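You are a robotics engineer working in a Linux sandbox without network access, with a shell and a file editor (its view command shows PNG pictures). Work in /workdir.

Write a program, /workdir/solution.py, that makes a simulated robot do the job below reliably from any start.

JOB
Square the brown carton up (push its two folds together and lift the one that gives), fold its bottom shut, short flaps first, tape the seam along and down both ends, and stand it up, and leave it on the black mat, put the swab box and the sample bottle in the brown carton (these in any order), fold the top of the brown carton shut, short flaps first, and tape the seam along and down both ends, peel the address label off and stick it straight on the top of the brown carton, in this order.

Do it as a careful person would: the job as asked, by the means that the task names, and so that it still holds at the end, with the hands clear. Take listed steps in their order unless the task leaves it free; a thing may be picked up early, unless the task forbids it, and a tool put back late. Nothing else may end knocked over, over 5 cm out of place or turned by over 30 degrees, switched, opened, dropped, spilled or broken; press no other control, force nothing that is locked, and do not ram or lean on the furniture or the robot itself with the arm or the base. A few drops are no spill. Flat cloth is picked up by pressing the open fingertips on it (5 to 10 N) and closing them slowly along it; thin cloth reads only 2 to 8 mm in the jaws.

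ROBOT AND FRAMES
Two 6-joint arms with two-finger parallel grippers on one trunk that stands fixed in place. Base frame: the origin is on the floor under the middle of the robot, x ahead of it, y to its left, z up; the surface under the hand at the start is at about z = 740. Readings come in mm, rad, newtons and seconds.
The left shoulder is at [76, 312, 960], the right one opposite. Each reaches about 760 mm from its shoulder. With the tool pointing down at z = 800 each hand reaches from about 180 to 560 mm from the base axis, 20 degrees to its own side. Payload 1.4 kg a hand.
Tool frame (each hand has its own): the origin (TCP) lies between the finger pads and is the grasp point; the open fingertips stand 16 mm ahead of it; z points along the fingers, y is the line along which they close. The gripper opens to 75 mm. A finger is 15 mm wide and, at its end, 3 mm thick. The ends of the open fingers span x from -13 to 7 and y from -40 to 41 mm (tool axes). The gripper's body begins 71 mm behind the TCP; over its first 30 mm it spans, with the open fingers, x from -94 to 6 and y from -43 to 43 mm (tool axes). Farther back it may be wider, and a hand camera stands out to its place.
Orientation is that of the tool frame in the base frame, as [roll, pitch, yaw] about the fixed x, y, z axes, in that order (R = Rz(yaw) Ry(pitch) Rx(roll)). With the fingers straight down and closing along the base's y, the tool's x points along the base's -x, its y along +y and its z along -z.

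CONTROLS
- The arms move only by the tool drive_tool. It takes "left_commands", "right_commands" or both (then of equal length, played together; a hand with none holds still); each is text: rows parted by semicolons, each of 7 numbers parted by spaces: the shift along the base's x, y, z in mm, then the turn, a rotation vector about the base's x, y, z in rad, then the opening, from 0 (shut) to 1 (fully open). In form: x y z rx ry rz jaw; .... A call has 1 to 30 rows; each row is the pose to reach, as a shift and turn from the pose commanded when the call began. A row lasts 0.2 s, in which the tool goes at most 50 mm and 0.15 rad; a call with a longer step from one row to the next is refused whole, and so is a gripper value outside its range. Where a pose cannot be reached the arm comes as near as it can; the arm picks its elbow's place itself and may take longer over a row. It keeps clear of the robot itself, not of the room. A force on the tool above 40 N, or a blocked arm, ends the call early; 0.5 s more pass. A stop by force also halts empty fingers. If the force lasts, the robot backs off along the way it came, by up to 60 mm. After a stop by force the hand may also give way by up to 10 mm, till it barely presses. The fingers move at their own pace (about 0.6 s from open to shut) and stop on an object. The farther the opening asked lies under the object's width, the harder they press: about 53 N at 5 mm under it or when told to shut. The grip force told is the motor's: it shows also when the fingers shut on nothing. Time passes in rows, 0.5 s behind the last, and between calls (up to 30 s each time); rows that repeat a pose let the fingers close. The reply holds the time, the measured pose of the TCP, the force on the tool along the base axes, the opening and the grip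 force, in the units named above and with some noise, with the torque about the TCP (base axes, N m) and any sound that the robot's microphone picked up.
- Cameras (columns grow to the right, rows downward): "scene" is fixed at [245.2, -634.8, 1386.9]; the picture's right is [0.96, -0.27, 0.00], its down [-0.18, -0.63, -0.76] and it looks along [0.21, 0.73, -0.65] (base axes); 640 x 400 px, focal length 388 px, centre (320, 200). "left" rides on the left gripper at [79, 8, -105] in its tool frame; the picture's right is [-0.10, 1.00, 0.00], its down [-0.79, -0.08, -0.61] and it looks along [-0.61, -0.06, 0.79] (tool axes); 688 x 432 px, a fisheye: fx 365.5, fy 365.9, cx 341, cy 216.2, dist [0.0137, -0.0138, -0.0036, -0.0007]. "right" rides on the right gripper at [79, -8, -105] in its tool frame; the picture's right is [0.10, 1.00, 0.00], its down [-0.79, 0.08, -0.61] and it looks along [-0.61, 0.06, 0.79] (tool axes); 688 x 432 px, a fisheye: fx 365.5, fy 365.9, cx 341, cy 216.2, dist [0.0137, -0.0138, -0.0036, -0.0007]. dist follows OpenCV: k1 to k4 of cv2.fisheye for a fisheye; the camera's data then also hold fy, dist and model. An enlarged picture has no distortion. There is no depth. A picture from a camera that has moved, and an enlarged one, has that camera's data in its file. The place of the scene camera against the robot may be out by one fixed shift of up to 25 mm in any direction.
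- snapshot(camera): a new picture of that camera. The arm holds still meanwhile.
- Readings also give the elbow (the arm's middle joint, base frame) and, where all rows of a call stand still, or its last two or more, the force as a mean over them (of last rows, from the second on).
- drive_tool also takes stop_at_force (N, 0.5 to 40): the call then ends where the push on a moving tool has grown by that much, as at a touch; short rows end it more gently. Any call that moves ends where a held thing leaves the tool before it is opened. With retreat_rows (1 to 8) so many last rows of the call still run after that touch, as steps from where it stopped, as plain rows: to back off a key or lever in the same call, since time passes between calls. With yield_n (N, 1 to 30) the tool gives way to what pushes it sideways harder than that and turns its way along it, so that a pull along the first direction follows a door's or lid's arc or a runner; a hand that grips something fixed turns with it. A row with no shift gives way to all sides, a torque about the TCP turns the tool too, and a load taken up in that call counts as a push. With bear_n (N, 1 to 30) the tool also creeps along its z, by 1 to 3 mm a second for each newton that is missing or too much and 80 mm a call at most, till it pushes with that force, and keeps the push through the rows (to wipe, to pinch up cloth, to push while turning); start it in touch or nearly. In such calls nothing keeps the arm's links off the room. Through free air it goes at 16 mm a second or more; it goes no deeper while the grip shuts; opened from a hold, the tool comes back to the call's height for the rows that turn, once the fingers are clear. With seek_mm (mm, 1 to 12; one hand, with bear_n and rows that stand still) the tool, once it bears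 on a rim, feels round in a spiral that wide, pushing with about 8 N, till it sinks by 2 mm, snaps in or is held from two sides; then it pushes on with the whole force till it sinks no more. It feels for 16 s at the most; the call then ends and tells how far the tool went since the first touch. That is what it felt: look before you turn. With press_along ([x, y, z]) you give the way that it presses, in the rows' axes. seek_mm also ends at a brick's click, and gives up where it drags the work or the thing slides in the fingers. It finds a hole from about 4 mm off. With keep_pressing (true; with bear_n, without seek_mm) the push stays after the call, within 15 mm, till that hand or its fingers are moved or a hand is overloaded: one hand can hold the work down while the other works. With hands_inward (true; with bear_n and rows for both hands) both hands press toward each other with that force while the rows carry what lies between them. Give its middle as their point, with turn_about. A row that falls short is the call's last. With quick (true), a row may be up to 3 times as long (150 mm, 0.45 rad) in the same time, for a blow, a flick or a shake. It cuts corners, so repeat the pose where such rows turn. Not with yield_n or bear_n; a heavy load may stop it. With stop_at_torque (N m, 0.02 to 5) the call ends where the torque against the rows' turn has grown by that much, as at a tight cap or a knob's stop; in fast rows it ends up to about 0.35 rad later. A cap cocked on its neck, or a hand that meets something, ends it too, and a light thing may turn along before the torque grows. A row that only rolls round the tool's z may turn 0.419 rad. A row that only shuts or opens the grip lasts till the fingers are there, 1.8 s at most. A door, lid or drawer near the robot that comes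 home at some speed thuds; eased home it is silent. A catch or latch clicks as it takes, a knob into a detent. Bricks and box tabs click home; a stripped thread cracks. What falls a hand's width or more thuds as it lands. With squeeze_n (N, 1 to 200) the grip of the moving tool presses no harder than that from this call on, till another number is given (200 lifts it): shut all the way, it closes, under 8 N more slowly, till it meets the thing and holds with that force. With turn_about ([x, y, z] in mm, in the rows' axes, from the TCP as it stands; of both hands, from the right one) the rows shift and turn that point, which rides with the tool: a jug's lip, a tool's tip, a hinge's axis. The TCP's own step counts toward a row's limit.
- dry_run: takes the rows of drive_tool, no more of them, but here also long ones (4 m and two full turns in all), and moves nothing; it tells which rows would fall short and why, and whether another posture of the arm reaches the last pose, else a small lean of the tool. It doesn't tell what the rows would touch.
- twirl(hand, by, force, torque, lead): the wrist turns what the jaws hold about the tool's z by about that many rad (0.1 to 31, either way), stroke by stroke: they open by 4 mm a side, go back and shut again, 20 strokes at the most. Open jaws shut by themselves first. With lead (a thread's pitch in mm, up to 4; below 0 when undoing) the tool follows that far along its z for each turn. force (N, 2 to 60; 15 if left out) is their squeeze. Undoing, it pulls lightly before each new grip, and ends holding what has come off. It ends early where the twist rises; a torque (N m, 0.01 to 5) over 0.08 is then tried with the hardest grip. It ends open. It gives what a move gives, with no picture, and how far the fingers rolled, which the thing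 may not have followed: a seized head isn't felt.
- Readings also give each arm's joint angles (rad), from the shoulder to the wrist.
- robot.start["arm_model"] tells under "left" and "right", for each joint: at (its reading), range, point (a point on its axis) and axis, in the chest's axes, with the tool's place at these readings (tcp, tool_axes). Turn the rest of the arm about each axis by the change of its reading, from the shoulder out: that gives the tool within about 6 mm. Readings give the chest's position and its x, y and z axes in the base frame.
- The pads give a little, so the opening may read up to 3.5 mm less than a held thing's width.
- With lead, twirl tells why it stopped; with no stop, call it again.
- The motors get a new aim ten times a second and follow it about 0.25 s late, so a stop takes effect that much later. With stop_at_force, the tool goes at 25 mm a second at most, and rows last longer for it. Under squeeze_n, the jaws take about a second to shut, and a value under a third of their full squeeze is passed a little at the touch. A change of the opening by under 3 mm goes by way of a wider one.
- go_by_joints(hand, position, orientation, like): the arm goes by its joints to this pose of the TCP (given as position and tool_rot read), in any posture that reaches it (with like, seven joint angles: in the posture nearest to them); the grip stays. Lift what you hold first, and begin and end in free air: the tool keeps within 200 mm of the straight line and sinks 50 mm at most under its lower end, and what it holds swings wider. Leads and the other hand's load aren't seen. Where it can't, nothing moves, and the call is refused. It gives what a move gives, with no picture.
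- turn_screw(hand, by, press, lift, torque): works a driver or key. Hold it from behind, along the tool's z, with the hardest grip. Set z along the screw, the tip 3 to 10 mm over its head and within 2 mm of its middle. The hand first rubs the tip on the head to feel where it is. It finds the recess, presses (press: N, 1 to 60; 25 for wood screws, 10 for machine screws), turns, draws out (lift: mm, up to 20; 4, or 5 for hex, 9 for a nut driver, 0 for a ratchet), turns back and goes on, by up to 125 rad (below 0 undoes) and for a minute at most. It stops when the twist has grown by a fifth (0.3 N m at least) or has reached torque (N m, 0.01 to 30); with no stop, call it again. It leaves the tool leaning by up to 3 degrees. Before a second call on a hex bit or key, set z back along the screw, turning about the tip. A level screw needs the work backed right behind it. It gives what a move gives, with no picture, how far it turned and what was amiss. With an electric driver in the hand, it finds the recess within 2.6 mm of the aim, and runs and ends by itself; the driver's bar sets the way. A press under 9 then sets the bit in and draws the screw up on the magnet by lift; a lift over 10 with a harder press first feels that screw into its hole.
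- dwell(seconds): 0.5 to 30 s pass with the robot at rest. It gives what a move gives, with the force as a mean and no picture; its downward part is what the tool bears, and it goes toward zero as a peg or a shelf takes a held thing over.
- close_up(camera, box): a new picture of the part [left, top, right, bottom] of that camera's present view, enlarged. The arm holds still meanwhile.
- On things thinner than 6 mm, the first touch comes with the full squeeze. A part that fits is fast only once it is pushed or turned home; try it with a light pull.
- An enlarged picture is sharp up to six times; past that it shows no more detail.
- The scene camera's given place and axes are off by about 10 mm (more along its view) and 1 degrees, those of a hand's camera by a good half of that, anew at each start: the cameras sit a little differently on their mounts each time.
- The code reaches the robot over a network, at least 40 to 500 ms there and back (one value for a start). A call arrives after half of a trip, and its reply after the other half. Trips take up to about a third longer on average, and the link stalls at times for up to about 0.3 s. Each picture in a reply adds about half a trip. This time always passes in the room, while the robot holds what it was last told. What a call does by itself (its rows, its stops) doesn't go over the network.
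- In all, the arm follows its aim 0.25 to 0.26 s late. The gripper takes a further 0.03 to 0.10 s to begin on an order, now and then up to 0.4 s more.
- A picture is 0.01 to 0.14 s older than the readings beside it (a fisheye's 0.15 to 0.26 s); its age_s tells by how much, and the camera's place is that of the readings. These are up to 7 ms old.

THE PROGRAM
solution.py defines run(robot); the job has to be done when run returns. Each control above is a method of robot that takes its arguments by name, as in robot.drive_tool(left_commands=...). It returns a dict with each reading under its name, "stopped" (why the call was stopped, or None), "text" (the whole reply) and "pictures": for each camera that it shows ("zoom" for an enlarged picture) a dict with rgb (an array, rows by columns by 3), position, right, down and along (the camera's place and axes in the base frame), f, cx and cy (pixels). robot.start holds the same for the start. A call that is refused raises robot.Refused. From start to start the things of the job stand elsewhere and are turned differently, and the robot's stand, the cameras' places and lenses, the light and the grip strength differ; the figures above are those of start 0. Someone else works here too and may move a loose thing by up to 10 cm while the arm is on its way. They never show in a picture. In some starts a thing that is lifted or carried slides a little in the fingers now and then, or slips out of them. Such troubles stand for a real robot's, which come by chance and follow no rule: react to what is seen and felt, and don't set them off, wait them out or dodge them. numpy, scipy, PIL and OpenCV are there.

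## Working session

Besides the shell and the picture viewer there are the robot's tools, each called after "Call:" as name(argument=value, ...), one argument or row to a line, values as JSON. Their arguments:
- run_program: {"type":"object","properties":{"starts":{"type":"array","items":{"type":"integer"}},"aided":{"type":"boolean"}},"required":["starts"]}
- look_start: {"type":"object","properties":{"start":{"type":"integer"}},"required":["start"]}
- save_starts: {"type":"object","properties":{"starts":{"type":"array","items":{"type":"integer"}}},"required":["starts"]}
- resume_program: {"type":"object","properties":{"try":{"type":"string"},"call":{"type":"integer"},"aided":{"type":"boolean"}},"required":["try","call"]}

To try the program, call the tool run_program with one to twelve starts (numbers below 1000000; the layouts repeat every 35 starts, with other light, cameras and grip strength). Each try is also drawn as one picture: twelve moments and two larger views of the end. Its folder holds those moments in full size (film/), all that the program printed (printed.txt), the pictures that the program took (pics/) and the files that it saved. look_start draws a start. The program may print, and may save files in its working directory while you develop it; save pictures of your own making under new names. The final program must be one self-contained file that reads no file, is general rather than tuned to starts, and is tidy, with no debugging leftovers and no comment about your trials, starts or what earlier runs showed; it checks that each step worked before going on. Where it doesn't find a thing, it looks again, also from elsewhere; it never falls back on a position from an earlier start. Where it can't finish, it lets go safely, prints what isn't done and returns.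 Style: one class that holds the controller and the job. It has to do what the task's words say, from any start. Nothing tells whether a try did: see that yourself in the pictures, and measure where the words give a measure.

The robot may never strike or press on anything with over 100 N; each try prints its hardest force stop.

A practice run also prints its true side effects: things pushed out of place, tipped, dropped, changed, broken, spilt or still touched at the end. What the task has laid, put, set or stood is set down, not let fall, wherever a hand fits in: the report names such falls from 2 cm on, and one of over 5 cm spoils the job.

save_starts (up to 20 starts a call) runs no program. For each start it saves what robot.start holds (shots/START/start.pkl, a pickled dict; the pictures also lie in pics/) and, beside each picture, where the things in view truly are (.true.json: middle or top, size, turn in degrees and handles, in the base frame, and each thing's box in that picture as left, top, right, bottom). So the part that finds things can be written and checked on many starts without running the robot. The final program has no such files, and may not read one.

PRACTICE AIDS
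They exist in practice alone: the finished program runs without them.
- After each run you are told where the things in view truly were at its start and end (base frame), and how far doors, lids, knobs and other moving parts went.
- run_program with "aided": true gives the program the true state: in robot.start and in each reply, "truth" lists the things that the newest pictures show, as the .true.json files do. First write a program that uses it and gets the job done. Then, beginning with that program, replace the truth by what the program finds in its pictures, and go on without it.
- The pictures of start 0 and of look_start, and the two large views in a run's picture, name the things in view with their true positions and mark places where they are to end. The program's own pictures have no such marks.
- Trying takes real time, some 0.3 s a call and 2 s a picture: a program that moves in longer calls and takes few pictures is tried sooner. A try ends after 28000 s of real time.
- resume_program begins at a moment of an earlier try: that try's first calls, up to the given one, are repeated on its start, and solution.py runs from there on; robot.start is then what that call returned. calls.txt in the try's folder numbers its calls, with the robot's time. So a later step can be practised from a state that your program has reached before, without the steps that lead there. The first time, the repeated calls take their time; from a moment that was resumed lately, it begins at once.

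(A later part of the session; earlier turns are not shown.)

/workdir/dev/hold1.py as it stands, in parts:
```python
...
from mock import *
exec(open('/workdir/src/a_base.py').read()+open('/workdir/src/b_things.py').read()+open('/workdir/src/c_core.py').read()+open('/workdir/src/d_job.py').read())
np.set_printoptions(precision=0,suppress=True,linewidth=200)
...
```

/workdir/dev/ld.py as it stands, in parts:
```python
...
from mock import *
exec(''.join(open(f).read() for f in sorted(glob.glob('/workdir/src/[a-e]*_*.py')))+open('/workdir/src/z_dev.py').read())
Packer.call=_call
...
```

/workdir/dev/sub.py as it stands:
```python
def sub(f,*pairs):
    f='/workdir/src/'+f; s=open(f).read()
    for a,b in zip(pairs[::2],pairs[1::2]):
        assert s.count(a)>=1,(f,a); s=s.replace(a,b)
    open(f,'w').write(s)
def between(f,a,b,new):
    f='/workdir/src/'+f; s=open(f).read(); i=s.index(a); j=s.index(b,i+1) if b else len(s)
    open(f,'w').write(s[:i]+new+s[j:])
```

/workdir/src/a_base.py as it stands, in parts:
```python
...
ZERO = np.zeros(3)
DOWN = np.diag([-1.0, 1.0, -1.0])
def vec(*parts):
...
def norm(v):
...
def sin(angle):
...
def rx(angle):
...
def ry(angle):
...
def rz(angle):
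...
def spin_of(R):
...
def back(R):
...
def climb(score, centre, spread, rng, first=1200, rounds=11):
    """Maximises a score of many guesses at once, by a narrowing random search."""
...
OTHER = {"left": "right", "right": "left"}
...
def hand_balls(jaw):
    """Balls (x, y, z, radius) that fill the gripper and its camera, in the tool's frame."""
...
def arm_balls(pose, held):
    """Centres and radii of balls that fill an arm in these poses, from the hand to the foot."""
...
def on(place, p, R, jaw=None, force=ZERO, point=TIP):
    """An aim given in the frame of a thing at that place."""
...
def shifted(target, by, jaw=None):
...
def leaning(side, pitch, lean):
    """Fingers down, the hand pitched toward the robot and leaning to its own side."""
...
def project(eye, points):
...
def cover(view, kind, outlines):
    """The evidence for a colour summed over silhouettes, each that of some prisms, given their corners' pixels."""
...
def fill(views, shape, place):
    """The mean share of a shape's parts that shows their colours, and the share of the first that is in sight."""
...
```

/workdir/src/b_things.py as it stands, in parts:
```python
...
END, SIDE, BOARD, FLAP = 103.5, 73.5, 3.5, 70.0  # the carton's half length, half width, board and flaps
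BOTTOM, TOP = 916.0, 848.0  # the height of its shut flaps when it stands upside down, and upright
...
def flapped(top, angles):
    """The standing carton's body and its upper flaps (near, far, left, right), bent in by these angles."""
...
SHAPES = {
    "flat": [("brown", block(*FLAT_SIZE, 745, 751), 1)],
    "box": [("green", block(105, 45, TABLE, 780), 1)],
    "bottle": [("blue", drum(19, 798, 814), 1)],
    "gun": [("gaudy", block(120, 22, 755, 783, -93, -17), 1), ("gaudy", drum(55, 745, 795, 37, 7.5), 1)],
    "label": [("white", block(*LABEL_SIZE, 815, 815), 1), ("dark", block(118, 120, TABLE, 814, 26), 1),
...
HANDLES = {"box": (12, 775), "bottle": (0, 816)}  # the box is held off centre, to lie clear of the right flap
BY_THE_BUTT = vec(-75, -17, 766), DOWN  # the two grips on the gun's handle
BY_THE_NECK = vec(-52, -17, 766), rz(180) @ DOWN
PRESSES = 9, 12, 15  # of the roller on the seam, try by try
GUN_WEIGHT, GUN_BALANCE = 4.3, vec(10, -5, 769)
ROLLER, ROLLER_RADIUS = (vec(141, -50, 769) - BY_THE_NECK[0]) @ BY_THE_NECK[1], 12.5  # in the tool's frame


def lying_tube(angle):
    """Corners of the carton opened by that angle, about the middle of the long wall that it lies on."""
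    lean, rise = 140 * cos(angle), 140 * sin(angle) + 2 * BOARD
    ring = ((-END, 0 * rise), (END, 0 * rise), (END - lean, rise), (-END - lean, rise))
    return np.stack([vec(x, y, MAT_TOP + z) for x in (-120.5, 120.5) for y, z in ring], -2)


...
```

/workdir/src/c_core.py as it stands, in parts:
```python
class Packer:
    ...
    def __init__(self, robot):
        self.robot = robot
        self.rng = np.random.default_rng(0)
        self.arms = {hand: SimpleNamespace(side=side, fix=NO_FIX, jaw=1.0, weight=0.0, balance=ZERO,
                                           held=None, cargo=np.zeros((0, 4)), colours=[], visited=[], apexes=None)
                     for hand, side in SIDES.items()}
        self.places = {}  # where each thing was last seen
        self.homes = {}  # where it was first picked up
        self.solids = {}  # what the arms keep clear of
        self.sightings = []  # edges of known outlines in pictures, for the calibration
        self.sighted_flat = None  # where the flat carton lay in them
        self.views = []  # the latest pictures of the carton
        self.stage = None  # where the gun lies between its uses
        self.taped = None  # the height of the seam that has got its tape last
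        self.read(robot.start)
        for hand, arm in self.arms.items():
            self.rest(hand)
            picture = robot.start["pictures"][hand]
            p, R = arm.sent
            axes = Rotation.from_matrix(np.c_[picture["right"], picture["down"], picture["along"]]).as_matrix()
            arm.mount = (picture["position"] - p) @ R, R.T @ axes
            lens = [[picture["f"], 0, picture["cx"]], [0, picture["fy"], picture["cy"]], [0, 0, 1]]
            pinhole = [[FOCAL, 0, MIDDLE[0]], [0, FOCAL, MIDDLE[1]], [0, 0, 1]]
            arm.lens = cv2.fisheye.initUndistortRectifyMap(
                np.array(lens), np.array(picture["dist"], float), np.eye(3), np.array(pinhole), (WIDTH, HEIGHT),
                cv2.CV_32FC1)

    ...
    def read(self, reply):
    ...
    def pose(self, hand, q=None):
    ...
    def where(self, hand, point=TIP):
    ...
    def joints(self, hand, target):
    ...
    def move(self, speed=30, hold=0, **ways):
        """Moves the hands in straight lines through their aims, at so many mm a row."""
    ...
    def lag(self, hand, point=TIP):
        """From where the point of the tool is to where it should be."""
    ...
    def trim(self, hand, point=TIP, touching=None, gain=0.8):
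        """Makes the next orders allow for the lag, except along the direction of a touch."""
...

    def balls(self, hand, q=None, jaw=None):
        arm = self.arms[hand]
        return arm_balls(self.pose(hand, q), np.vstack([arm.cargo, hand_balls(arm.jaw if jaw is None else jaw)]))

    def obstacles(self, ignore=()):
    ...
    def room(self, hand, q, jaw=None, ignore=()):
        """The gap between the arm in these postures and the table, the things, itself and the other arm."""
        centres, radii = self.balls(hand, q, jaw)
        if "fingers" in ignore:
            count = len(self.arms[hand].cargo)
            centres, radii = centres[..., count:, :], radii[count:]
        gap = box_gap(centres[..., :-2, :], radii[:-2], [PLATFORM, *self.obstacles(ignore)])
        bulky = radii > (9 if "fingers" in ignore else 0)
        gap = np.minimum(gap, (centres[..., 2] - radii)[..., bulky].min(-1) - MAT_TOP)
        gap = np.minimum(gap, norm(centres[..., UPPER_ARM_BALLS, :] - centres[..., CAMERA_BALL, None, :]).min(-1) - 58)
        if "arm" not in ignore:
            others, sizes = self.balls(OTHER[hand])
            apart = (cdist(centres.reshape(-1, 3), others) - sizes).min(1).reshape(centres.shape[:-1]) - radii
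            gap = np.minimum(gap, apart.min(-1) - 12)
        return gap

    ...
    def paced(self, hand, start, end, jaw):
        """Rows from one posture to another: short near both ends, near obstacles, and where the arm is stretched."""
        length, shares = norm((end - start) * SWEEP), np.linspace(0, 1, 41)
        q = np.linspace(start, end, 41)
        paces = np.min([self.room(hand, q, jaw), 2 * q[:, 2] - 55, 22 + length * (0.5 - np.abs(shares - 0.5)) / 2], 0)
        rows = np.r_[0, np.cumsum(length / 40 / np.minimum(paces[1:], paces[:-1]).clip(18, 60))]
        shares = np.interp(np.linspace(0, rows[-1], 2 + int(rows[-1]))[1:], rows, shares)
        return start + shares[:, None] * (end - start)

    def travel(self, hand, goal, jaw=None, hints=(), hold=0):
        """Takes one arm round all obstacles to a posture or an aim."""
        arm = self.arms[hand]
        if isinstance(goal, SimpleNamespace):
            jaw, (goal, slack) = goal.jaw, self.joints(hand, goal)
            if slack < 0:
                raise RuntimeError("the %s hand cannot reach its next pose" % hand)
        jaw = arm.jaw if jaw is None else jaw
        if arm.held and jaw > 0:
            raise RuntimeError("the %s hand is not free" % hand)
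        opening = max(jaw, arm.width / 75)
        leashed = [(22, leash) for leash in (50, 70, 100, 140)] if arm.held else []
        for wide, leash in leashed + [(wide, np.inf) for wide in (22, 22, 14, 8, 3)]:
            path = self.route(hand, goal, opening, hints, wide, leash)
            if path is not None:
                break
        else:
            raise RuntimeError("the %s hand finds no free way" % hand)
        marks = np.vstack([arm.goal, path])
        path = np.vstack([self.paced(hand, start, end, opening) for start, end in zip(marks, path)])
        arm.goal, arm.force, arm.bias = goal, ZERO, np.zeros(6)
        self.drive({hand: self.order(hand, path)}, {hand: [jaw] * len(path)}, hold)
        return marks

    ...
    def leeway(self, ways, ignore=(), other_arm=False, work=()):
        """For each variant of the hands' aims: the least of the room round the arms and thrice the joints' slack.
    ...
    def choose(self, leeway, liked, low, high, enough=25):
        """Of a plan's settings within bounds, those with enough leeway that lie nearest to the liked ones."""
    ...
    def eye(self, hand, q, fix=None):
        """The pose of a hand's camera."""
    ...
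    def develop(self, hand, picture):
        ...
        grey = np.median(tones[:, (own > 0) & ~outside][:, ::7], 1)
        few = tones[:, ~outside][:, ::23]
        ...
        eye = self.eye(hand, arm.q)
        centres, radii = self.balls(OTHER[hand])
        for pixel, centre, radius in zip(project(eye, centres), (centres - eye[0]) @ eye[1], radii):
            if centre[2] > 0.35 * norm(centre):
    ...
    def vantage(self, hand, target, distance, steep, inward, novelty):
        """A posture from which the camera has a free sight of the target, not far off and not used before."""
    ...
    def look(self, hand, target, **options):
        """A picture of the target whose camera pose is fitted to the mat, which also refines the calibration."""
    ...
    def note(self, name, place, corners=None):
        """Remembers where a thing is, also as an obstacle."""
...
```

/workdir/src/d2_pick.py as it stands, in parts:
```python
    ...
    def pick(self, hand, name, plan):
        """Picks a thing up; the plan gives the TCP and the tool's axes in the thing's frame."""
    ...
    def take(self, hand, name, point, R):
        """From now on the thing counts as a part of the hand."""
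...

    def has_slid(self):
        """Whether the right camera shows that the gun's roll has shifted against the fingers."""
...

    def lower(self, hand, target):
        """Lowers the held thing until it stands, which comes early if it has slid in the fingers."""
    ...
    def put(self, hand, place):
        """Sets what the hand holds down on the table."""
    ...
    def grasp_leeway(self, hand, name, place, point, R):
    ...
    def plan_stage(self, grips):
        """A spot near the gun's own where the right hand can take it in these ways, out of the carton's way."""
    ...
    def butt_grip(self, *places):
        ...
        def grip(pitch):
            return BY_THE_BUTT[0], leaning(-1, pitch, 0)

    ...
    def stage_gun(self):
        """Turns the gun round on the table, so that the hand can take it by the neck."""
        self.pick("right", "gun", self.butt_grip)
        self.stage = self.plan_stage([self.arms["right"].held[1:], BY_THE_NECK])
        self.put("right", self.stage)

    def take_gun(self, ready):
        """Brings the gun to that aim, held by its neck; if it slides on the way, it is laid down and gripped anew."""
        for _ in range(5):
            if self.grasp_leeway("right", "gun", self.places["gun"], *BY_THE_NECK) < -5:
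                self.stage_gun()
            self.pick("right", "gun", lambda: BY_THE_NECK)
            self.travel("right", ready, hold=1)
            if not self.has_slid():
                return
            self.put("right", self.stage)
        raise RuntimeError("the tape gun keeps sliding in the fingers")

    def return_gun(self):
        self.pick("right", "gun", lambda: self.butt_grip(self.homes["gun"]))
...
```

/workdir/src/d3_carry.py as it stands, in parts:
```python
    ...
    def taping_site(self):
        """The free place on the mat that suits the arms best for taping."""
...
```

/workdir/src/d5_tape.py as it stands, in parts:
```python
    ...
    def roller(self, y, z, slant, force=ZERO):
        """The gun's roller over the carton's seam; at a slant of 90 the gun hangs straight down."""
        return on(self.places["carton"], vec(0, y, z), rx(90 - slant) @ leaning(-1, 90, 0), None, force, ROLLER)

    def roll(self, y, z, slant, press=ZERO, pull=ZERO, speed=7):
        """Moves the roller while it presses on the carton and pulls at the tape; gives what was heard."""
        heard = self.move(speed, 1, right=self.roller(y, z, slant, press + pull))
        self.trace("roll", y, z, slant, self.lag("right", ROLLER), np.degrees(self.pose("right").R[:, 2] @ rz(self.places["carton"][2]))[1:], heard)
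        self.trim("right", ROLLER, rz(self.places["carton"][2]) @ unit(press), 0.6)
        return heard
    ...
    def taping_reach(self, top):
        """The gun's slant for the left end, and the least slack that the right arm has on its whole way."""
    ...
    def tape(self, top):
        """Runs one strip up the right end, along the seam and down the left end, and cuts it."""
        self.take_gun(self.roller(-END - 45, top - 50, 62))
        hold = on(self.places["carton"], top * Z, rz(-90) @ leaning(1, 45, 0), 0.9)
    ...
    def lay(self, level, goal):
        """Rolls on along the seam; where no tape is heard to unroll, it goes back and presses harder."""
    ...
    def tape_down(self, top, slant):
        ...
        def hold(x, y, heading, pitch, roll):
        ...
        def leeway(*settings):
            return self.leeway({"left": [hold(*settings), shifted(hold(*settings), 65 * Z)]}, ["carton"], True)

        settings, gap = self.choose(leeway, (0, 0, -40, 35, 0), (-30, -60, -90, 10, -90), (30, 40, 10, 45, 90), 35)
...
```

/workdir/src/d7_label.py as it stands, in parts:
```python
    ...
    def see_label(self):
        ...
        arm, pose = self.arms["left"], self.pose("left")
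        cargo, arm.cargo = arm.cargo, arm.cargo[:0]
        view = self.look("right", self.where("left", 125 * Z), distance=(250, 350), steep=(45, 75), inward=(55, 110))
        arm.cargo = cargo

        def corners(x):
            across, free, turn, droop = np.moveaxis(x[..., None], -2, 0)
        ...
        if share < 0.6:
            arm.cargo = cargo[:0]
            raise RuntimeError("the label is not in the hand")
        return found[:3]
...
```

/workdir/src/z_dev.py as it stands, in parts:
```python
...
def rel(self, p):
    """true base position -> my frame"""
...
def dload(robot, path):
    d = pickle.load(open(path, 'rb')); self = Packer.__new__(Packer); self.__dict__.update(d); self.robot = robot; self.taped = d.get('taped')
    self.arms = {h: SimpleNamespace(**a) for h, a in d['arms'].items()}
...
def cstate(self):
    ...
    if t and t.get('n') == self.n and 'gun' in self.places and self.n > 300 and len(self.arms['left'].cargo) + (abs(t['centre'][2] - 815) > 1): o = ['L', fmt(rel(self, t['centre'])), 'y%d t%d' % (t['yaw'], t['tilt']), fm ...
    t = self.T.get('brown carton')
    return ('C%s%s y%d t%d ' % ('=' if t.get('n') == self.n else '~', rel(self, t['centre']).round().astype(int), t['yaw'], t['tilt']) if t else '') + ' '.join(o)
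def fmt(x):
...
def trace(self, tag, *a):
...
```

View /workdir/view/a.png

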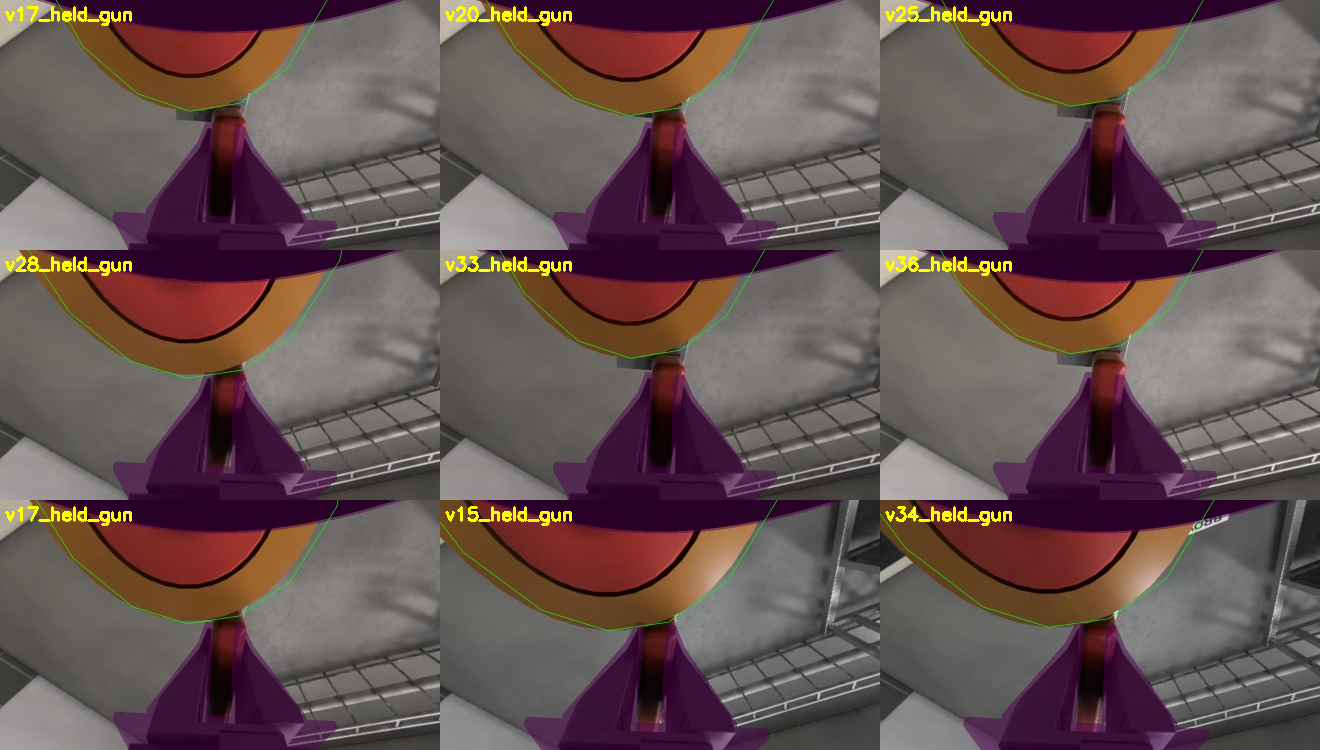

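```bash
cd /workdir; grep -E '^(44[0-9]|45[0-9]|46[0-9]) ' runs/098_start6/log.txt | sed 's/ BB.*//; s/ t90//; s/ L[BW].*//' | cut -c1-200 | head; grep -hE 'plan 1[3-7][05] \(' runs/093_*/log.txt | tr '\n' ';'; echo; for s in 6 10 15 19; do grep -A4 'grip gun' runs/093_start$s/log.txt | grep -E 'grip gun|held gun' | cut -c1-60 | tr '\n' ';'; echo; done; sed -n 193,197p runs/093_start6/calls.txt; python3 - <<'EOF'
import glob,pickle,numpy as np
for f in sorted(glob.glob('/workdir/runs/098_start6/k*held_gun.pkl'))+sorted(glob.glob('/workdir/runs/093_start*/k*held_gun.pkl')):
    d=pickle.load(open(f,'rb')); t=d['T'].get('red tape gun'); print(f[14:], d['n'], {k:t[0][k] for k in ('n','centre','yaw','tilt') if k in t[0]} if t else None)
EOF
```

```text
440 roll 126 906 170 (-0.5 3.0 -1.5) (0.1 0.0)  l(230 393 1013) F(0 0 0) r(401 228 973) F(0 -2 -4) C=[344 -90 863] y-80
440 plan 170 (-18 18 -26 45 -44) 31
465 put gun (240 -246 119) l(216 338 977) F(-1 0 0) r(257 -278 822) F(0 0 -3) C=[344 -90 863] y-80
246 plan 165 (-0.9 1.4 -40 36 0.5) 35;488 plan 160 (-0.4 -0.3 -40 35 1.6) 51;217 plan 155 (-0.7 5 -39 37 -12) 36;443 plan 160 (-0.0 -0.2 -41 35 -0.6) 51;290 plan 145 (-23 31 -47 35 -16) 12;523 plan 160 (-0.1 0.2 -40 35 1.1) 49;189 plan 155 (-27 25 -40 38 -19) 34;453 plan 155 (-0.1 0.4 -40 35 -2.0) 49;187 plan 155 (-2.3 6 -42 37 -13) 35;419 plan 160 (0.8 -0.7 -39 35 -0.2) 51;199 plan 155 (-5 12 -41 43 3) 31;441 plan 160 (0.1 -0.2 -40 35 0.8) 35;196 plan 170 (-0.4 -0.7 -40 35 2.7) 36;420 plan 160 (0.0 0.5 -39 35 0.8) 51;203 plan 150 (-19 26 -42 36 -15) 25;422 plan 160 (-0.0 -0.4 -39 35 0.8) 51;181 plan 165 (-0.2 2.3 -40 36 2.3) 36;399 plan 160 (-0.5 -0.5 -39 35 1.2) 52;197 plan 155 (1.3 10 -39 37 -20) 35;414 plan 155 (-0.1 0.8 -40 35 -1.7) 45;
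109 grip gun 22 50 l(214 337 979) F(0 -1 -1) r(341 -316 750);193 grip gun 22 30 l(214 339 979) F(0 0 0) r(281 -289 749) F;196 held gun (0.0 0.0 0.0) (-2.7 0.0 9) C=[340 -72 864] y-89;
89 grip gun 22 47 l(226 333 980) F(0 0 0) r(467 -326 751) F(;167 grip gun 22 8 l(226 332 980) F(0 0 1) r(554 -313 750) F(;170 held gun (0.0 0.0 0.0) (-1.3 0.0 4) C=[388 -74 863] y-84;220 grip gun 22 2.8 l(225 332 980) F(0 0 0) r(559 -311 750) ;223 held gun (0.0 0.0 0.0) (-2.3 0.0 1.8) C=[387 -74 863] y-;462 grip gun 22 8 l(225 333 979) F(0 0 1) r(552 -317 750) F(;465 held gun (0.0 0.0 0.0) (-2.6 0.0 -0.2) C=[514 -54 794] y;565 grip gun 22 50 l(225 332 979) F(0 0 0) r(536 -339 750) F;
93 grip gun 22 29 l(214 327 979) F(0 1 1) r(471 -351 750) F(;176 grip gun 22 15 l(215 329 980) F(0 1 0) r(574 -333 751) F;204 grip gun 22 17 l(215 328 980) F(0 0 0) r(573 -326 749) F;208 held gun (0.0 0.0 0.0) (-3 0.0 9) C=[397 -61 863] y-89 t;264 grip gun 22 40 l(215 328 978) F(0 -1 0) r(571 -306 749) ;267 held gun (0.0 0.0 0.0) (-8 0.0 4) C=[397 -61 863] y-89 t;497 grip gun 22 15 l(215 328 979) F(0 -1 0) r(575 -337 749) ;500 held gun (0.0 0.0 0.0) (-6 0.0 4) C=[518 -49 794] y-84 t;602 grip gun 22 15 l(216 328 977) F(0 0 1) r(567 -365 749) F;
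90 grip gun 22 46 l(219 334 982) F(2 0 0) r(454 -416 751) F(;170 grip gun 22 26 l(219 334 982) F(0 0 0) r(510 -387 748) F;173 held gun (0.0 0.0 0.0) (-2.2 0.0 0.1) C=[385 -79 863] y-;394 grip gun 22 26 l(216 333 979) F(0 -1 -1) r(510 -390 750);397 held gun (0.0 0.0 0.0) (-1.4 0.0 1.8) C=[524 -61 794] y-;499 grip gun 22 51 l(218 333 978) F(0 0 0) r(497 -410 750) F;
193 441.9 s drive_tool
194 443.5 s drive_tool
195 449.9 s drive_tool
196 450.2 s snapshot
197 454.4 s drive_tool
098_start6/k17_held_gun.pkl 197 {'n': 197, 'centre': [411.0, -344.0, 964.0], 'yaw': 65.0, 'tilt': 100}
098_start6/k20_held_gun.pkl 220 {'n': 220, 'centre': [407.0, -343.0, 964.0], 'yaw': 76.0, 'tilt': 96}
098_start6/k25_held_gun.pkl 281 {'n': 281, 'centre': [423.0, -344.0, 963.0], 'yaw': 68.0, 'tilt': 101}
098_start6/k28_held_gun.pkl 305 {'n': 305, 'centre': [412.0, -344.0, 967.0], 'yaw': 88.0, 'tilt': 92}
098_start6/k33_held_gun.pkl 362 {'n': 362, 'centre': [426.0, -350.0, 964.0], 'yaw': 67.0, 'tilt': 101}
098_start6/k36_held_gun.pkl 386 {'n': 386, 'centre': [424.0, -349.0, 962.0], 'yaw': 69.0, 'tilt': 100}
098_start6/k39_held_gun.pkl 411 {'n': 411, 'centre': [419.0, -349.0, 964.0], 'yaw': 75.0, 'tilt': 98}
098_start6/k43_held_gun.pkl 485 {'n': 485, 'centre': [463.0, -341.0, 959.0], 'yaw': 77.0, 'tilt': 99}
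098_start6/k46_held_gun.pkl 510 {'n': 510, 'centre': [450.0, -344.0, 958.0], 'yaw': 97.0, 'tilt': 91}
098_start6/k51_held_gun.pkl 573 {'n': 573, 'centre': [417.0, -346.0, 964.0], 'yaw': 63.0, 'tilt': 102}
098_start6/k54_held_gun.pkl 597 {'n': 597, 'centre': [413.0, -344.0, 965.0], 'yaw': 72.0, 'tilt': 98}
098_start6/k57_held_gun.pkl 622 {'n': 622, 'centre': [407.0, -343.0, 965.0], 'yaw': 76.0, 'tilt': 97}
093_start10/k15_held_gun.pkl 170 {'n': 170, 'centre': [486.0, -329.0, 967.0], 'yaw': 92.0, 'tilt': 92}
093_start10/k19_held_gun.pkl 223 {'n': 223, 'centre': [482.0, -327.0, 966.0], 'yaw': 98.0, 'tilt': 89}
093_start10/k43_held_gun.pkl 465 {'n': 465, 'centre': [459.0, -324.0, 903.0], 'yaw': 96.0, 'tilt': 89}
093_start12/k17_held_gun.pkl 193 {'n': 193, 'centre': [456.0, -342.0, 967.0], 'yaw': 92.0, 'tilt': 89}
093_start12/k36_held_gun.pkl 419 {'n': 419, 'centre': [459.0, -334.0, 899.0], 'yaw': 96.0, 'tilt': 89}
093_start15/k18_held_gun.pkl 208 {'n': 208, 'centre': [490.0, -321.0, 963.0], 'yaw': 85.0, 'tilt': 92}
093_start15/k25_held_gun.pkl 267 {'n': 267, 'centre': [482.0, -321.0, 963.0], 'yaw': 94.0, 'tilt': 88}
093_start15/k44_held_gun.pkl 500 {'n': 500, 'centre': [479.0, -317.0, 899.0], 'yaw': 98.0, 'tilt': 89}
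093_start16/k14_held_gun.pkl 166 {'n': 166, 'centre': [487.0, -347.0, 966.0], 'yaw': 93.0, 'tilt': 90}
093_start16/k39_held_gun.pkl 430 {'n': 430, 'centre': [473.0, -343.0, 901.0], 'yaw': 93.0, 'tilt': 90}
093_start17/k14_held_gun.pkl 163 {'n': 163, 'centre': [468.0, -328.0, 966.0], 'yaw': 94.0, 'tilt': 90}
093_start17/k35_held_gun.pkl 395 {'n': 395, 'centre': [468.0, -324.0, 901.0], 'yaw': 96.0, 'tilt': 90}
093_start18/k16_held_gun.pkl 176 {'n': 176, 'centre': [419.0, -305.0, 966.0], 'yaw': 96.0, 'tilt': 88}
093_start18/k39_held_gun.pkl 418 {'n': 418, 'centre': [416.0, -304.0, 898.0], 'yaw': 97.0, 'tilt': 89}
093_start19/k15_held_gun.pkl 173 {'n': 173, 'centre': [476.0, -344.0, 967.0], 'yaw': 97.0, 'tilt': 89}
093_start19/k34_held_gun.pkl 397 {'n': 397, 'centre': [465.0, -338.0, 897.0], 'yaw': 95.0, 'tilt': 89}
093_start20/k14_held_gun.pkl 180 {'n': 180, 'centre': [474.0, -315.0, 964.0], 'yaw': 95.0, 'tilt': 89}
093_start20/k33_held_gun.pkl 399 {'n': 399, 'centre': [475.0, -312.0, 897.0], 'yaw': 98.0, 'tilt': 89}
093_start22/k14_held_gun.pkl 158 {'n': 158, 'centre': [468.0, -323.0, 961.0], 'yaw': 96.0, 'tilt': 90}
093_start22/k33_held_gun.pkl 376 {'n': 376, 'centre': [452.0, -320.0, 896.0], 'yaw': 95.0, 'tilt': 90}
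093_start23/k15_held_gun.pkl 174 {'n': 174, 'centre': [469.0, -321.0, 967.0], 'yaw': 96.0, 'tilt': 89}
093_start23/k34_held_gun.pkl 391 {'n': 391, 'centre': [465.0, -314.0, 900.0], 'yaw': 96.0, 'tilt': 89}
093_start6/k17_held_gun.pkl 196 {'n': 196, 'centre': [409.0, -348.0, 967.0], 'yaw': 79.0, 'tilt': 94}
```

```bash
cd /workdir; cat > /tmp/e5.py <<'EOF'
exec(open('/workdir/dev/sub.py').read())
sub('c_core.py', '''        """Rows from one posture to another: short near both ends, near obstacles, and where the arm is stretched."""
''', '''        """Rows from one posture to another: short near both ends, near obstacles, and where the arm is stretched.

        A held thing is carried briskly, since its weight turns it in the fingers as time goes by.
        """
''', '''        rows = np.r_[0, np.cumsum(length / 40 / np.minimum(paces[1:], paces[:-1]).clip(18, 60))]
''', '''        paces = np.minimum(paces[1:], paces[:-1]).clip(170 if self.arms[hand].held else 18, 170)
        rows = np.r_[0, np.cumsum(length / 40 / paces)]
''', '''[(22, leash) for leash in (50, 70, 100, 140)] if arm.held else []''', '''[(40, 70), (40, 130), (30, 130), (30, 200)] if arm.held else []''',
'''    def balls(self, hand, q=None, jaw=None):
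        arm = self.arms[hand]
        return arm_balls(self.pose(hand, q), np.vstack([arm.cargo, hand_balls(arm.jaw if jaw is None else jaw)]))
''', '''    def balls(self, hand, q=None, jaw=None, bare=False):
        """The balls that fill an arm and, unless bare, what it carries."""
        arm = self.arms[hand]
        own = hand_balls(arm.jaw if jaw is None else jaw)
        return arm_balls(self.pose(hand, q), own if bare else np.vstack([arm.cargo, own]))
''', '''        centres, radii = self.balls(hand, q, jaw)
        if "fingers" in ignore:
            count = len(self.arms[hand].cargo)
            centres, radii = centres[..., count:, :], radii[count:]
''', '''        centres, radii = self.balls(hand, q, jaw, "fingers" in ignore)
''', '''        centres, radii = self.balls(OTHER[hand])
        for pixel''', '''        centres, radii = self.balls(OTHER[hand], bare=True)
        for pixel''', '''        others, sizes = self.balls(OTHER[hand])
        screens''', '''        others, sizes = self.balls(OTHER[hand], bare=True)
        screens''')
sub('d7_label.py', '''        cargo, arm.cargo = arm.cargo, arm.cargo[:0]
''', '', '''        arm.cargo = cargo

''', '''
''', '''            arm.cargo = cargo[:0]
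''', '''            arm.cargo = arm.cargo[:0]
''')
between('d2_pick.py', '    def has_slid', '    def lower', '''    def see_gun(self):
        """Sees with the left camera how the gun has slid in the fingers; tells whether it can still be used so."""
        view = self.look("left", self.where("right", 130 * X), distance=(280, 400), steep=(25, 50), inward=(60, 110))
        pose, (name, point, R) = self.pose("right"), self.arms["right"].held

        def parts(x):
            return [pose.p + ((corners - point) @ R @ back(ry(x[..., 3])) + x[..., None, :3]) @ pose.R.T
                    for _, corners, _ in SHAPES[name]]

        found = climb(lambda x: sum(cover(view, "gaudy", project(view.eye, part)[:, None]) for part in parts(x)),
                      np.zeros(4), (15, 8, 15, 35), self.rng)[0]
        share = fill([view], [("gaudy", parts(found)[1], 1)], ZERO)[0]
        self.trace("held gun", [view], [("gaudy", part, 1) for part in parts(found)], ZERO, found, share)
        if share < 0.6:
            raise RuntimeError("the tape gun is not in the hand")
        R = R @ ry(-found[3])
        self.take("right", name, point - R @ (found[:3] * Z), R)
        return abs(found[0]) < 12 and abs(found[3]) < 20

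''')
sub('d2_pick.py', '''    def take_gun(self, ready):
        """Brings the gun to that aim, held by its neck; if it slides on the way, it is laid down and gripped anew."""
''', '''    def take_gun(self, top):
        """Brings the gun to the carton's right end; if it slides too far on the way, it is gripped anew."""
''', '''            self.travel("right", ready, hold=1)
            if not self.has_slid():
                return
''', '''            self.travel("right", self.roller(-END - 45, top - 50, 62), hold=1)
            if self.see_gun() and self.taping_reach(top)[1] > min(0, slack):
                return
''', '''        for _ in range(5):
            if self.grasp_leeway("right", "gun"''', '''        slack = self.taping_reach(top)[1] - 0.5
        for _ in range(5):
            if self.grasp_leeway("right", "gun"''')
sub('d5_tape.py', '''        return on(self.places["carton"], vec(0, y, z), rx(90 - slant) @ leaning(-1, 90, 0), None, force, ROLLER)
''', '''        point, R = (self.arms["right"].held or BY_THE_NECK)[-2:]
        axes = rx(90 - slant) @ leaning(-1, 90, 0) @ BY_THE_NECK[1].T
        return on(self.places["carton"], vec(0, y, z), axes @ R, None, force, (ROLLER - point) @ R)
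''', '''        heard = self.move(speed, 1, right=self.roller(y, z, slant, press + pull))
''', '''        target = self.roller(y, z, slant, press + pull)
        heard = self.move(speed, 1, right=target)
''', '''self.lag("right", ROLLER), np.degrees(self.pose("right").R[:, 2] @ rz(self.places["carton"][2]))[1:], heard)''', '''self.lag("right", target.point), heard)''',
'''self.trim("right", ROLLER,''', '''self.trim("right", target.point,''',
'''self.take_gun(self.roller(-END - 45, top - 50, 62))''', '''self.take_gun(top)''',
'''            return self.leeway({"left": [hold(*settings), shifted(hold(*settings), 65 * Z)]}, ["carton"], True)
''', '''            return self.leeway({"left": [shifted(hold(*settings), z * Z) for z in (-15, 65)]}, ["carton"], True)
''')
sub('b_things.py', '''ROLLER, ROLLER_RADIUS = (vec(141, -50, 769) - BY_THE_NECK[0]) @ BY_THE_NECK[1], 12.5  # in the tool's frame''', '''ROLLER, ROLLER_RADIUS = vec(141, -50, 769), 12.5''')
sub('z_dev.py', '''    t = self.T.get('brown carton')
    return (''', '''    t = self.T.get('red tape gun')
    if t and t.get('n') == self.n and t['centre'][2] > 800: o.insert(0, 'G%s y%d t%d' % (fmt(rel(self, t['centre'])), t['yaw'], t['tilt']))
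    t = self.T.get('brown carton')
    return (''')
EOF
python3 /tmp/e5.py; ./res -; grep -n "ROLLER\b" src/*.py | cut -c1-140
cat > /tmp/t2.py <<'EOF'
exec(open('/workdir/dev/lay.py').read().split("if __name__")[0])
import time
for n in (0,3,6,16,21,24,31):
    P=lay(n); m=P.places['mat']
    P.solids.pop('box',None); P.solids.pop('bottle',None)
    s=P.taping_site(); P.note('carton',s,flapped(BOTTOM,(52,52,90,90)))
    o=[]
    for th in (0,-10,-20,10):
        P.take('right','gun',BY_THE_NECK[0],BY_THE_NECK[1]@ry(-th)); o.append(fmt(P.taping_reach(BOTTOM))+fmt(P.taping_reach(TOP)))
    P.take('right','gun',*BY_THE_NECK)
    a=P.arms['right']; a.q=a.goal=P.joints('right',P.roller(-END-45,BOTTOM-50,62))[0]; a.jaw=0
    l=P.arms['left']; l.q=l.goal=vec(10,-22,118,74,0,0)
    q=P.vantage('left',P.where('right',130*X),vec(280,400),vec(25,50),vec(60,110),6)
    print(n,*o,fmt(q) if q is not None else None, fmt(P.eye('left',q)[0]-P.where('right',130*X)) if q is not None else '')
print(fmt(vec(193,0,0)@back(ry(-20))))
EOF
python3 /tmp/t2.py
```

```text
2295 solution.py
src/b_things.py:68:ROLLER, ROLLER_RADIUS = vec(141, -50, 769), 12.5
src/d5_tape.py:7:        return on(self.places["carton"], vec(0, y, z), axes @ R, None, force, (ROLLER - point) @ R)
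0 (170 28)(165 10) (150 9)(150 20) (135 -43)(135 -13) (170 10)(170 -12) (-42 13 93 22 -16 101) (-8 330 219)
3 (170 26)(165 9) (145 9)(150 19) (135 -48)(135 -16) (170 10)(170 -14) (-29 21 93 18 -47 -65) (-176 305 190)
6 (165 12)(165 4) (140 4)(150 11) (135 -82)(135 -49) (170 6)(170 -28) (-35 8 110 11 -43 -70) (-176 305 190)
16 (170 25)(165 11) (145 7)(150 17) (135 -46)(135 -16) (170 11)(170 -10) (-41 16 89 24 -17 102) (-8 330 219)
21 (155 18)(155 11) (135 -1.7)(140 10) (135 -68)(135 -37) (170 11)(170 -10) (-35 10 98 21 -23 107) (-0.4 333 212)
24 (155 18)(155 10) (135 -3)(140 9) (135 -72)(135 -41) (170 11)(170 -12) (-36 7 102 20 -22 106) (-0.4 333 212)
31 (150 14)(150 4) (135 -17)(140 4) (135 -109)(135 -76) (170 8)(165 -25) (-28 7 110 16 -48 -64) (-176 305 190)
(181 0.0 66)
```

```bash
cd /workdir; cat > /tmp/e6.py <<'EOF'
exec(open('/workdir/dev/sub.py').read())
between('d2_pick.py', '    def see_gun', '    def lower', '''    def see_gun(self):
        """Sees with the left camera how the gun, held by its neck, has shifted and turned in the fingers."""
        view = self.look("left", self.where("right", 130 * X), distance=(280, 400), steep=(25, 50), inward=(60, 110))
        pose, (point, R) = self.pose("right"), by_the_neck()

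        def parts(x):
            return [pose.p + ((corners - point) @ R @ back(ry(x[..., 3])) + x[..., None, :3]) @ pose.R.T
                    for _, corners, _ in SHAPES["gun"]]

        found = climb(lambda x: sum(cover(view, "gaudy", project(view.eye, part)[:, None]) for part in parts(x)),
                      np.zeros(4), (15, 8, 15, 35), self.rng)[0]
        share = fill([view], [("gaudy", parts(found)[1], 1)], ZERO)[0]
        self.trace("held gun", [view], [("gaudy", part, 1) for part in parts(found)], ZERO, found, share)
        if share < 0.6:
            raise RuntimeError("the tape gun is not in the hand")
        return found

''')
between('d2_pick.py', '    def take_gun', '    def return_gun', '''    def neck_grip(self):
        """The grip on the gun's neck, turned against the droop that the gun has shown, as far as the arm can."""
        def leeway(turn):
            return self.grasp_leeway("right", "gun", self.places["gun"], *by_the_neck(turn))

        return by_the_neck(self.choose(leeway, [self.droop], [0], [self.droop], 5)[0][0])

    def take_gun(self, top):
        """Brings the gun to the carton's right end; where it slides more than the arm can make up for, it is gripped anew."""
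        ready, least = self.roller(-END - 45, top - 50, 62), min(0, self.taping_reach(top)[1] - 1)
        for tolerance in (2, 4, 6, 8, 12):
            if self.grasp_leeway("right", "gun", self.places["gun"], *by_the_neck()) < -5:
                self.stage_gun()
            self.pick("right", "gun", self.neck_grip)
            self.travel("right", ready, hold=1)
            along, _, across, turn = self.see_gun()
            self.droop = np.clip(self.droop - 0.8 * turn, 0, 20)
            for left_over in np.linspace(0, turn, 7):
                self.take("right", "gun", *by_the_neck(turn - left_over, across - 193 * sin(left_over)))
                if self.taping_reach(top)[1] > least:
                    break
            self.trace("plan", "droop", self.droop, left_over)
            if abs(along) < 12 and abs(left_over) < tolerance:
                return
            self.put("right", self.stage)
        raise RuntimeError("the tape gun keeps sliding in the fingers")

''')
sub('d2_pick.py', '''self.arms["right"].held[1:], BY_THE_NECK]''', '''self.arms["right"].held[1:], by_the_neck()]''',
 '''            return BY_THE_BUTT[0], leaning(-1, pitch, 0)''', '''            return BUTT, leaning(-1, pitch, 0)''')
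sub('d5_tape.py', '''(self.arms["right"].held or BY_THE_NECK)[-2:]''', '''(self.arms["right"].held or by_the_neck())[-2:]''', '''BY_THE_NECK[1].T''', '''by_the_neck()[1].T''')
sub('b_things.py', '''BY_THE_BUTT = vec(-75, -17, 766), DOWN  # the two grips on the gun's handle
BY_THE_NECK = vec(-52, -17, 766), rz(180) @ DOWN
''', '''BUTT, NECK = vec(-75, -17, 766), vec(-52, -17, 766)  # where the gun's handle is gripped
''', '''def lying_tube(angle):''', '''def by_the_neck(turn=0.0, shift=0.0):
    """The TCP and the tool's axes in the gun's frame, the gun being turned about the jaws and shifted along the fingers."""
    R = rz(180) @ DOWN @ ry(-turn)
    return NECK - shift * R[..., 2], R


def lying_tube(angle):''')
sub('c_core.py', '''        self.taped = None  #''', '''        self.droop = 0.0  # by how much the gun sinks in the fingers while it is carried
        self.taped = None  #''')
sub('z_dev.py', "self.taped = d.get('taped')", "self.taped = d.get('taped'); self.droop = d.get('droop', 0.)")
EOF
python3 /tmp/e6.py; ./res -; grep -n "BY_THE" src/*.py; cat > /tmp/t2.py <<'EOF'
exec(open('/workdir/dev/lay.py').read().split("if __name__")[0])
import time
for n in (0,6,16,24,31):
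    P=lay(n); m=P.places['mat']
    s=P.taping_site(); P.places['carton']=s
    a=P.arms['right']; l=P.arms['left']; l.q=l.goal=vec(10,-22,118,74,0,0); a.q=a.goal=vec(-10,-22,118,74,0,0)
    st=P.plan_stage([(BUTT,DOWN),by_the_neck()]); P.note('gun',st);  P.note('carton',s,flapped(BOTTOM,(52,52,90,90)))
    for d in (0.,15.):
        P.droop=d; g=P.neck_grip(); print(n,fmt(st),d,fmt(spin_of(by_the_neck()[1].T@g[1])),fmt(P.grasp_leeway('right','gun',st,*g)))
    ready=P.roller(-END-45,BOTTOM-50,62)
    a.q=a.goal=P.joints('right',shifted(on(st,*by_the_neck(),0,point=ZERO),33*Z))[0]; a.jaw=0; a.width=22; a.ordered=a.q
    P.take('right','gun',*by_the_neck())
    rows=[]
    P.drive=lambda o,j,h=0,**k: rows.append(o['right'])
    r0=P.route
    def rr(*x):
        t=time.process_time(); p=r0(*x); print('    try',x[-2:],p is not None,'%.1fs'%(time.process_time()-t)); return p
    P.route=rr
    q0=a.q; marks=P.travel('right',ready)
    Q=np.vstack([q0,rows[0]]); pose=P.pose('right',Q)
    n_rows=np.ceil(np.maximum(norm(np.diff(pose.p,axis=0))/44,norm(spin_of(pose.R[1:]@back(pose.R[:-1])))/7.8))
    tq=np.abs(pose.R[:,2,2]); print('   rows',n_rows.sum(),'torque rows %.1f'%(n_rows*(tq[1:]+tq[:-1])/2).sum(),fmt(marks),fmt(tq*10))
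EOF
python3 /tmp/t2.py
```

```text
2313 solution.py
0 (445 -301 55) 0.0 (0.0 0.0 0.0) 22
0 (445 -301 55) 15.0 (0.0 -8 0.0) 5
    try (40, 70) False 0.1s
    try (40, 130) False 0.2s
    try (30, 130) False 0.2s
    try (30, 200) False 0.3s
    try (22, inf) True 0.3s
   rows 21.0 torque rows 9.8 ((-15 30 110 40 0.0 111) (-15 26 108 46 0.0 111) (-22 -0.3 111 -14 7 62) (-17 1.1 143 -54 25 28)) (10 10 7 0.5 0.1 0.7)
6 (245 -259 116) 0.0 (0.0 0.0 0.0) 32
6 (245 -259 116) 15.0 (0.0 -15 0.0) 43
    try (40, 70) False 0.1s
    try (40, 130) True 1.0s
   rows 25.0 torque rows 17.1 ((-9 11 139 31 0.0 55) (-5 -1.9 92 78 -5 34) (-37 -8 102 72 1.7 32) (-46 -23 140 -13 39 35) (-20 -20 160 -50 24 28)) (10 10 10 10 10 10 8 5 1.4 0.5 0.7)
16 (558 -403 54) 0.0 (0.0 0.0 0.0) 26
16 (558 -403 54) 15.0 (0.0 -15 0.0) 17
    try (40, 70) True 0.3s
   rows 23.0 torque rows 12.8 ((-23 59 57 64 0.0 103) (-23 58 54 69 0.0 103) (-25 7 128 -45 39 31) (-16 4 140 -54 24 28)) (10 10 9 8 5 2.2 0.4 0.7)
24 (295 -202 113) 0.0 (0.0 0.0 0.0) 36
24 (295 -202 113) 15.0 (0.0 -15 0.0) 50
    try (40, 70) False 1.3s
    try (40, 130) False 1.3s
    try (30, 130) True 0.8s
   rows 23.0 torque rows 12.9 ((3 18 128 34 0.0 70) (3 14 125 41 0.0 70) (-17 -13 129 47 -7 57) (-15 -8 133 -45 15 21) (-10 0.1 144 -54 20 28)) (10 10 10 9 7 2.3 2.5 0.7)
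31 (245 -212 120) 0.0 (0.0 0.0 0.0) 31
31 (245 -212 120) 15.0 (0.0 -15 0.0) 40
    try (40, 70) False 0.1s
    try (40, 130) True 0.2s
   rows 24.0 torque rows 16.2 ((2.9 11 138 31 0.0 63) (-26 -8 102 72 -0.3 38) (-35 -22 139 -13 35 39) (-11 -18 159 -50 17 28)) (10 10 10 10 8 5 1.5 0.5 0.7)
```

```bash
cd /workdir; cat > /tmp/e7.py <<'EOF'
exec(open('/workdir/dev/sub.py').read())
sub('c_core.py', '''[(40, 70), (40, 130), (30, 130), (30, 200)] if arm.held else []''', '''[(38, 110), (30, 150), (22, 150)] if arm.held else []''')
EOF
python3 /tmp/e7.py; ./res -; cp -r src backup/src_1810
```

```text
2313 solution.py
```

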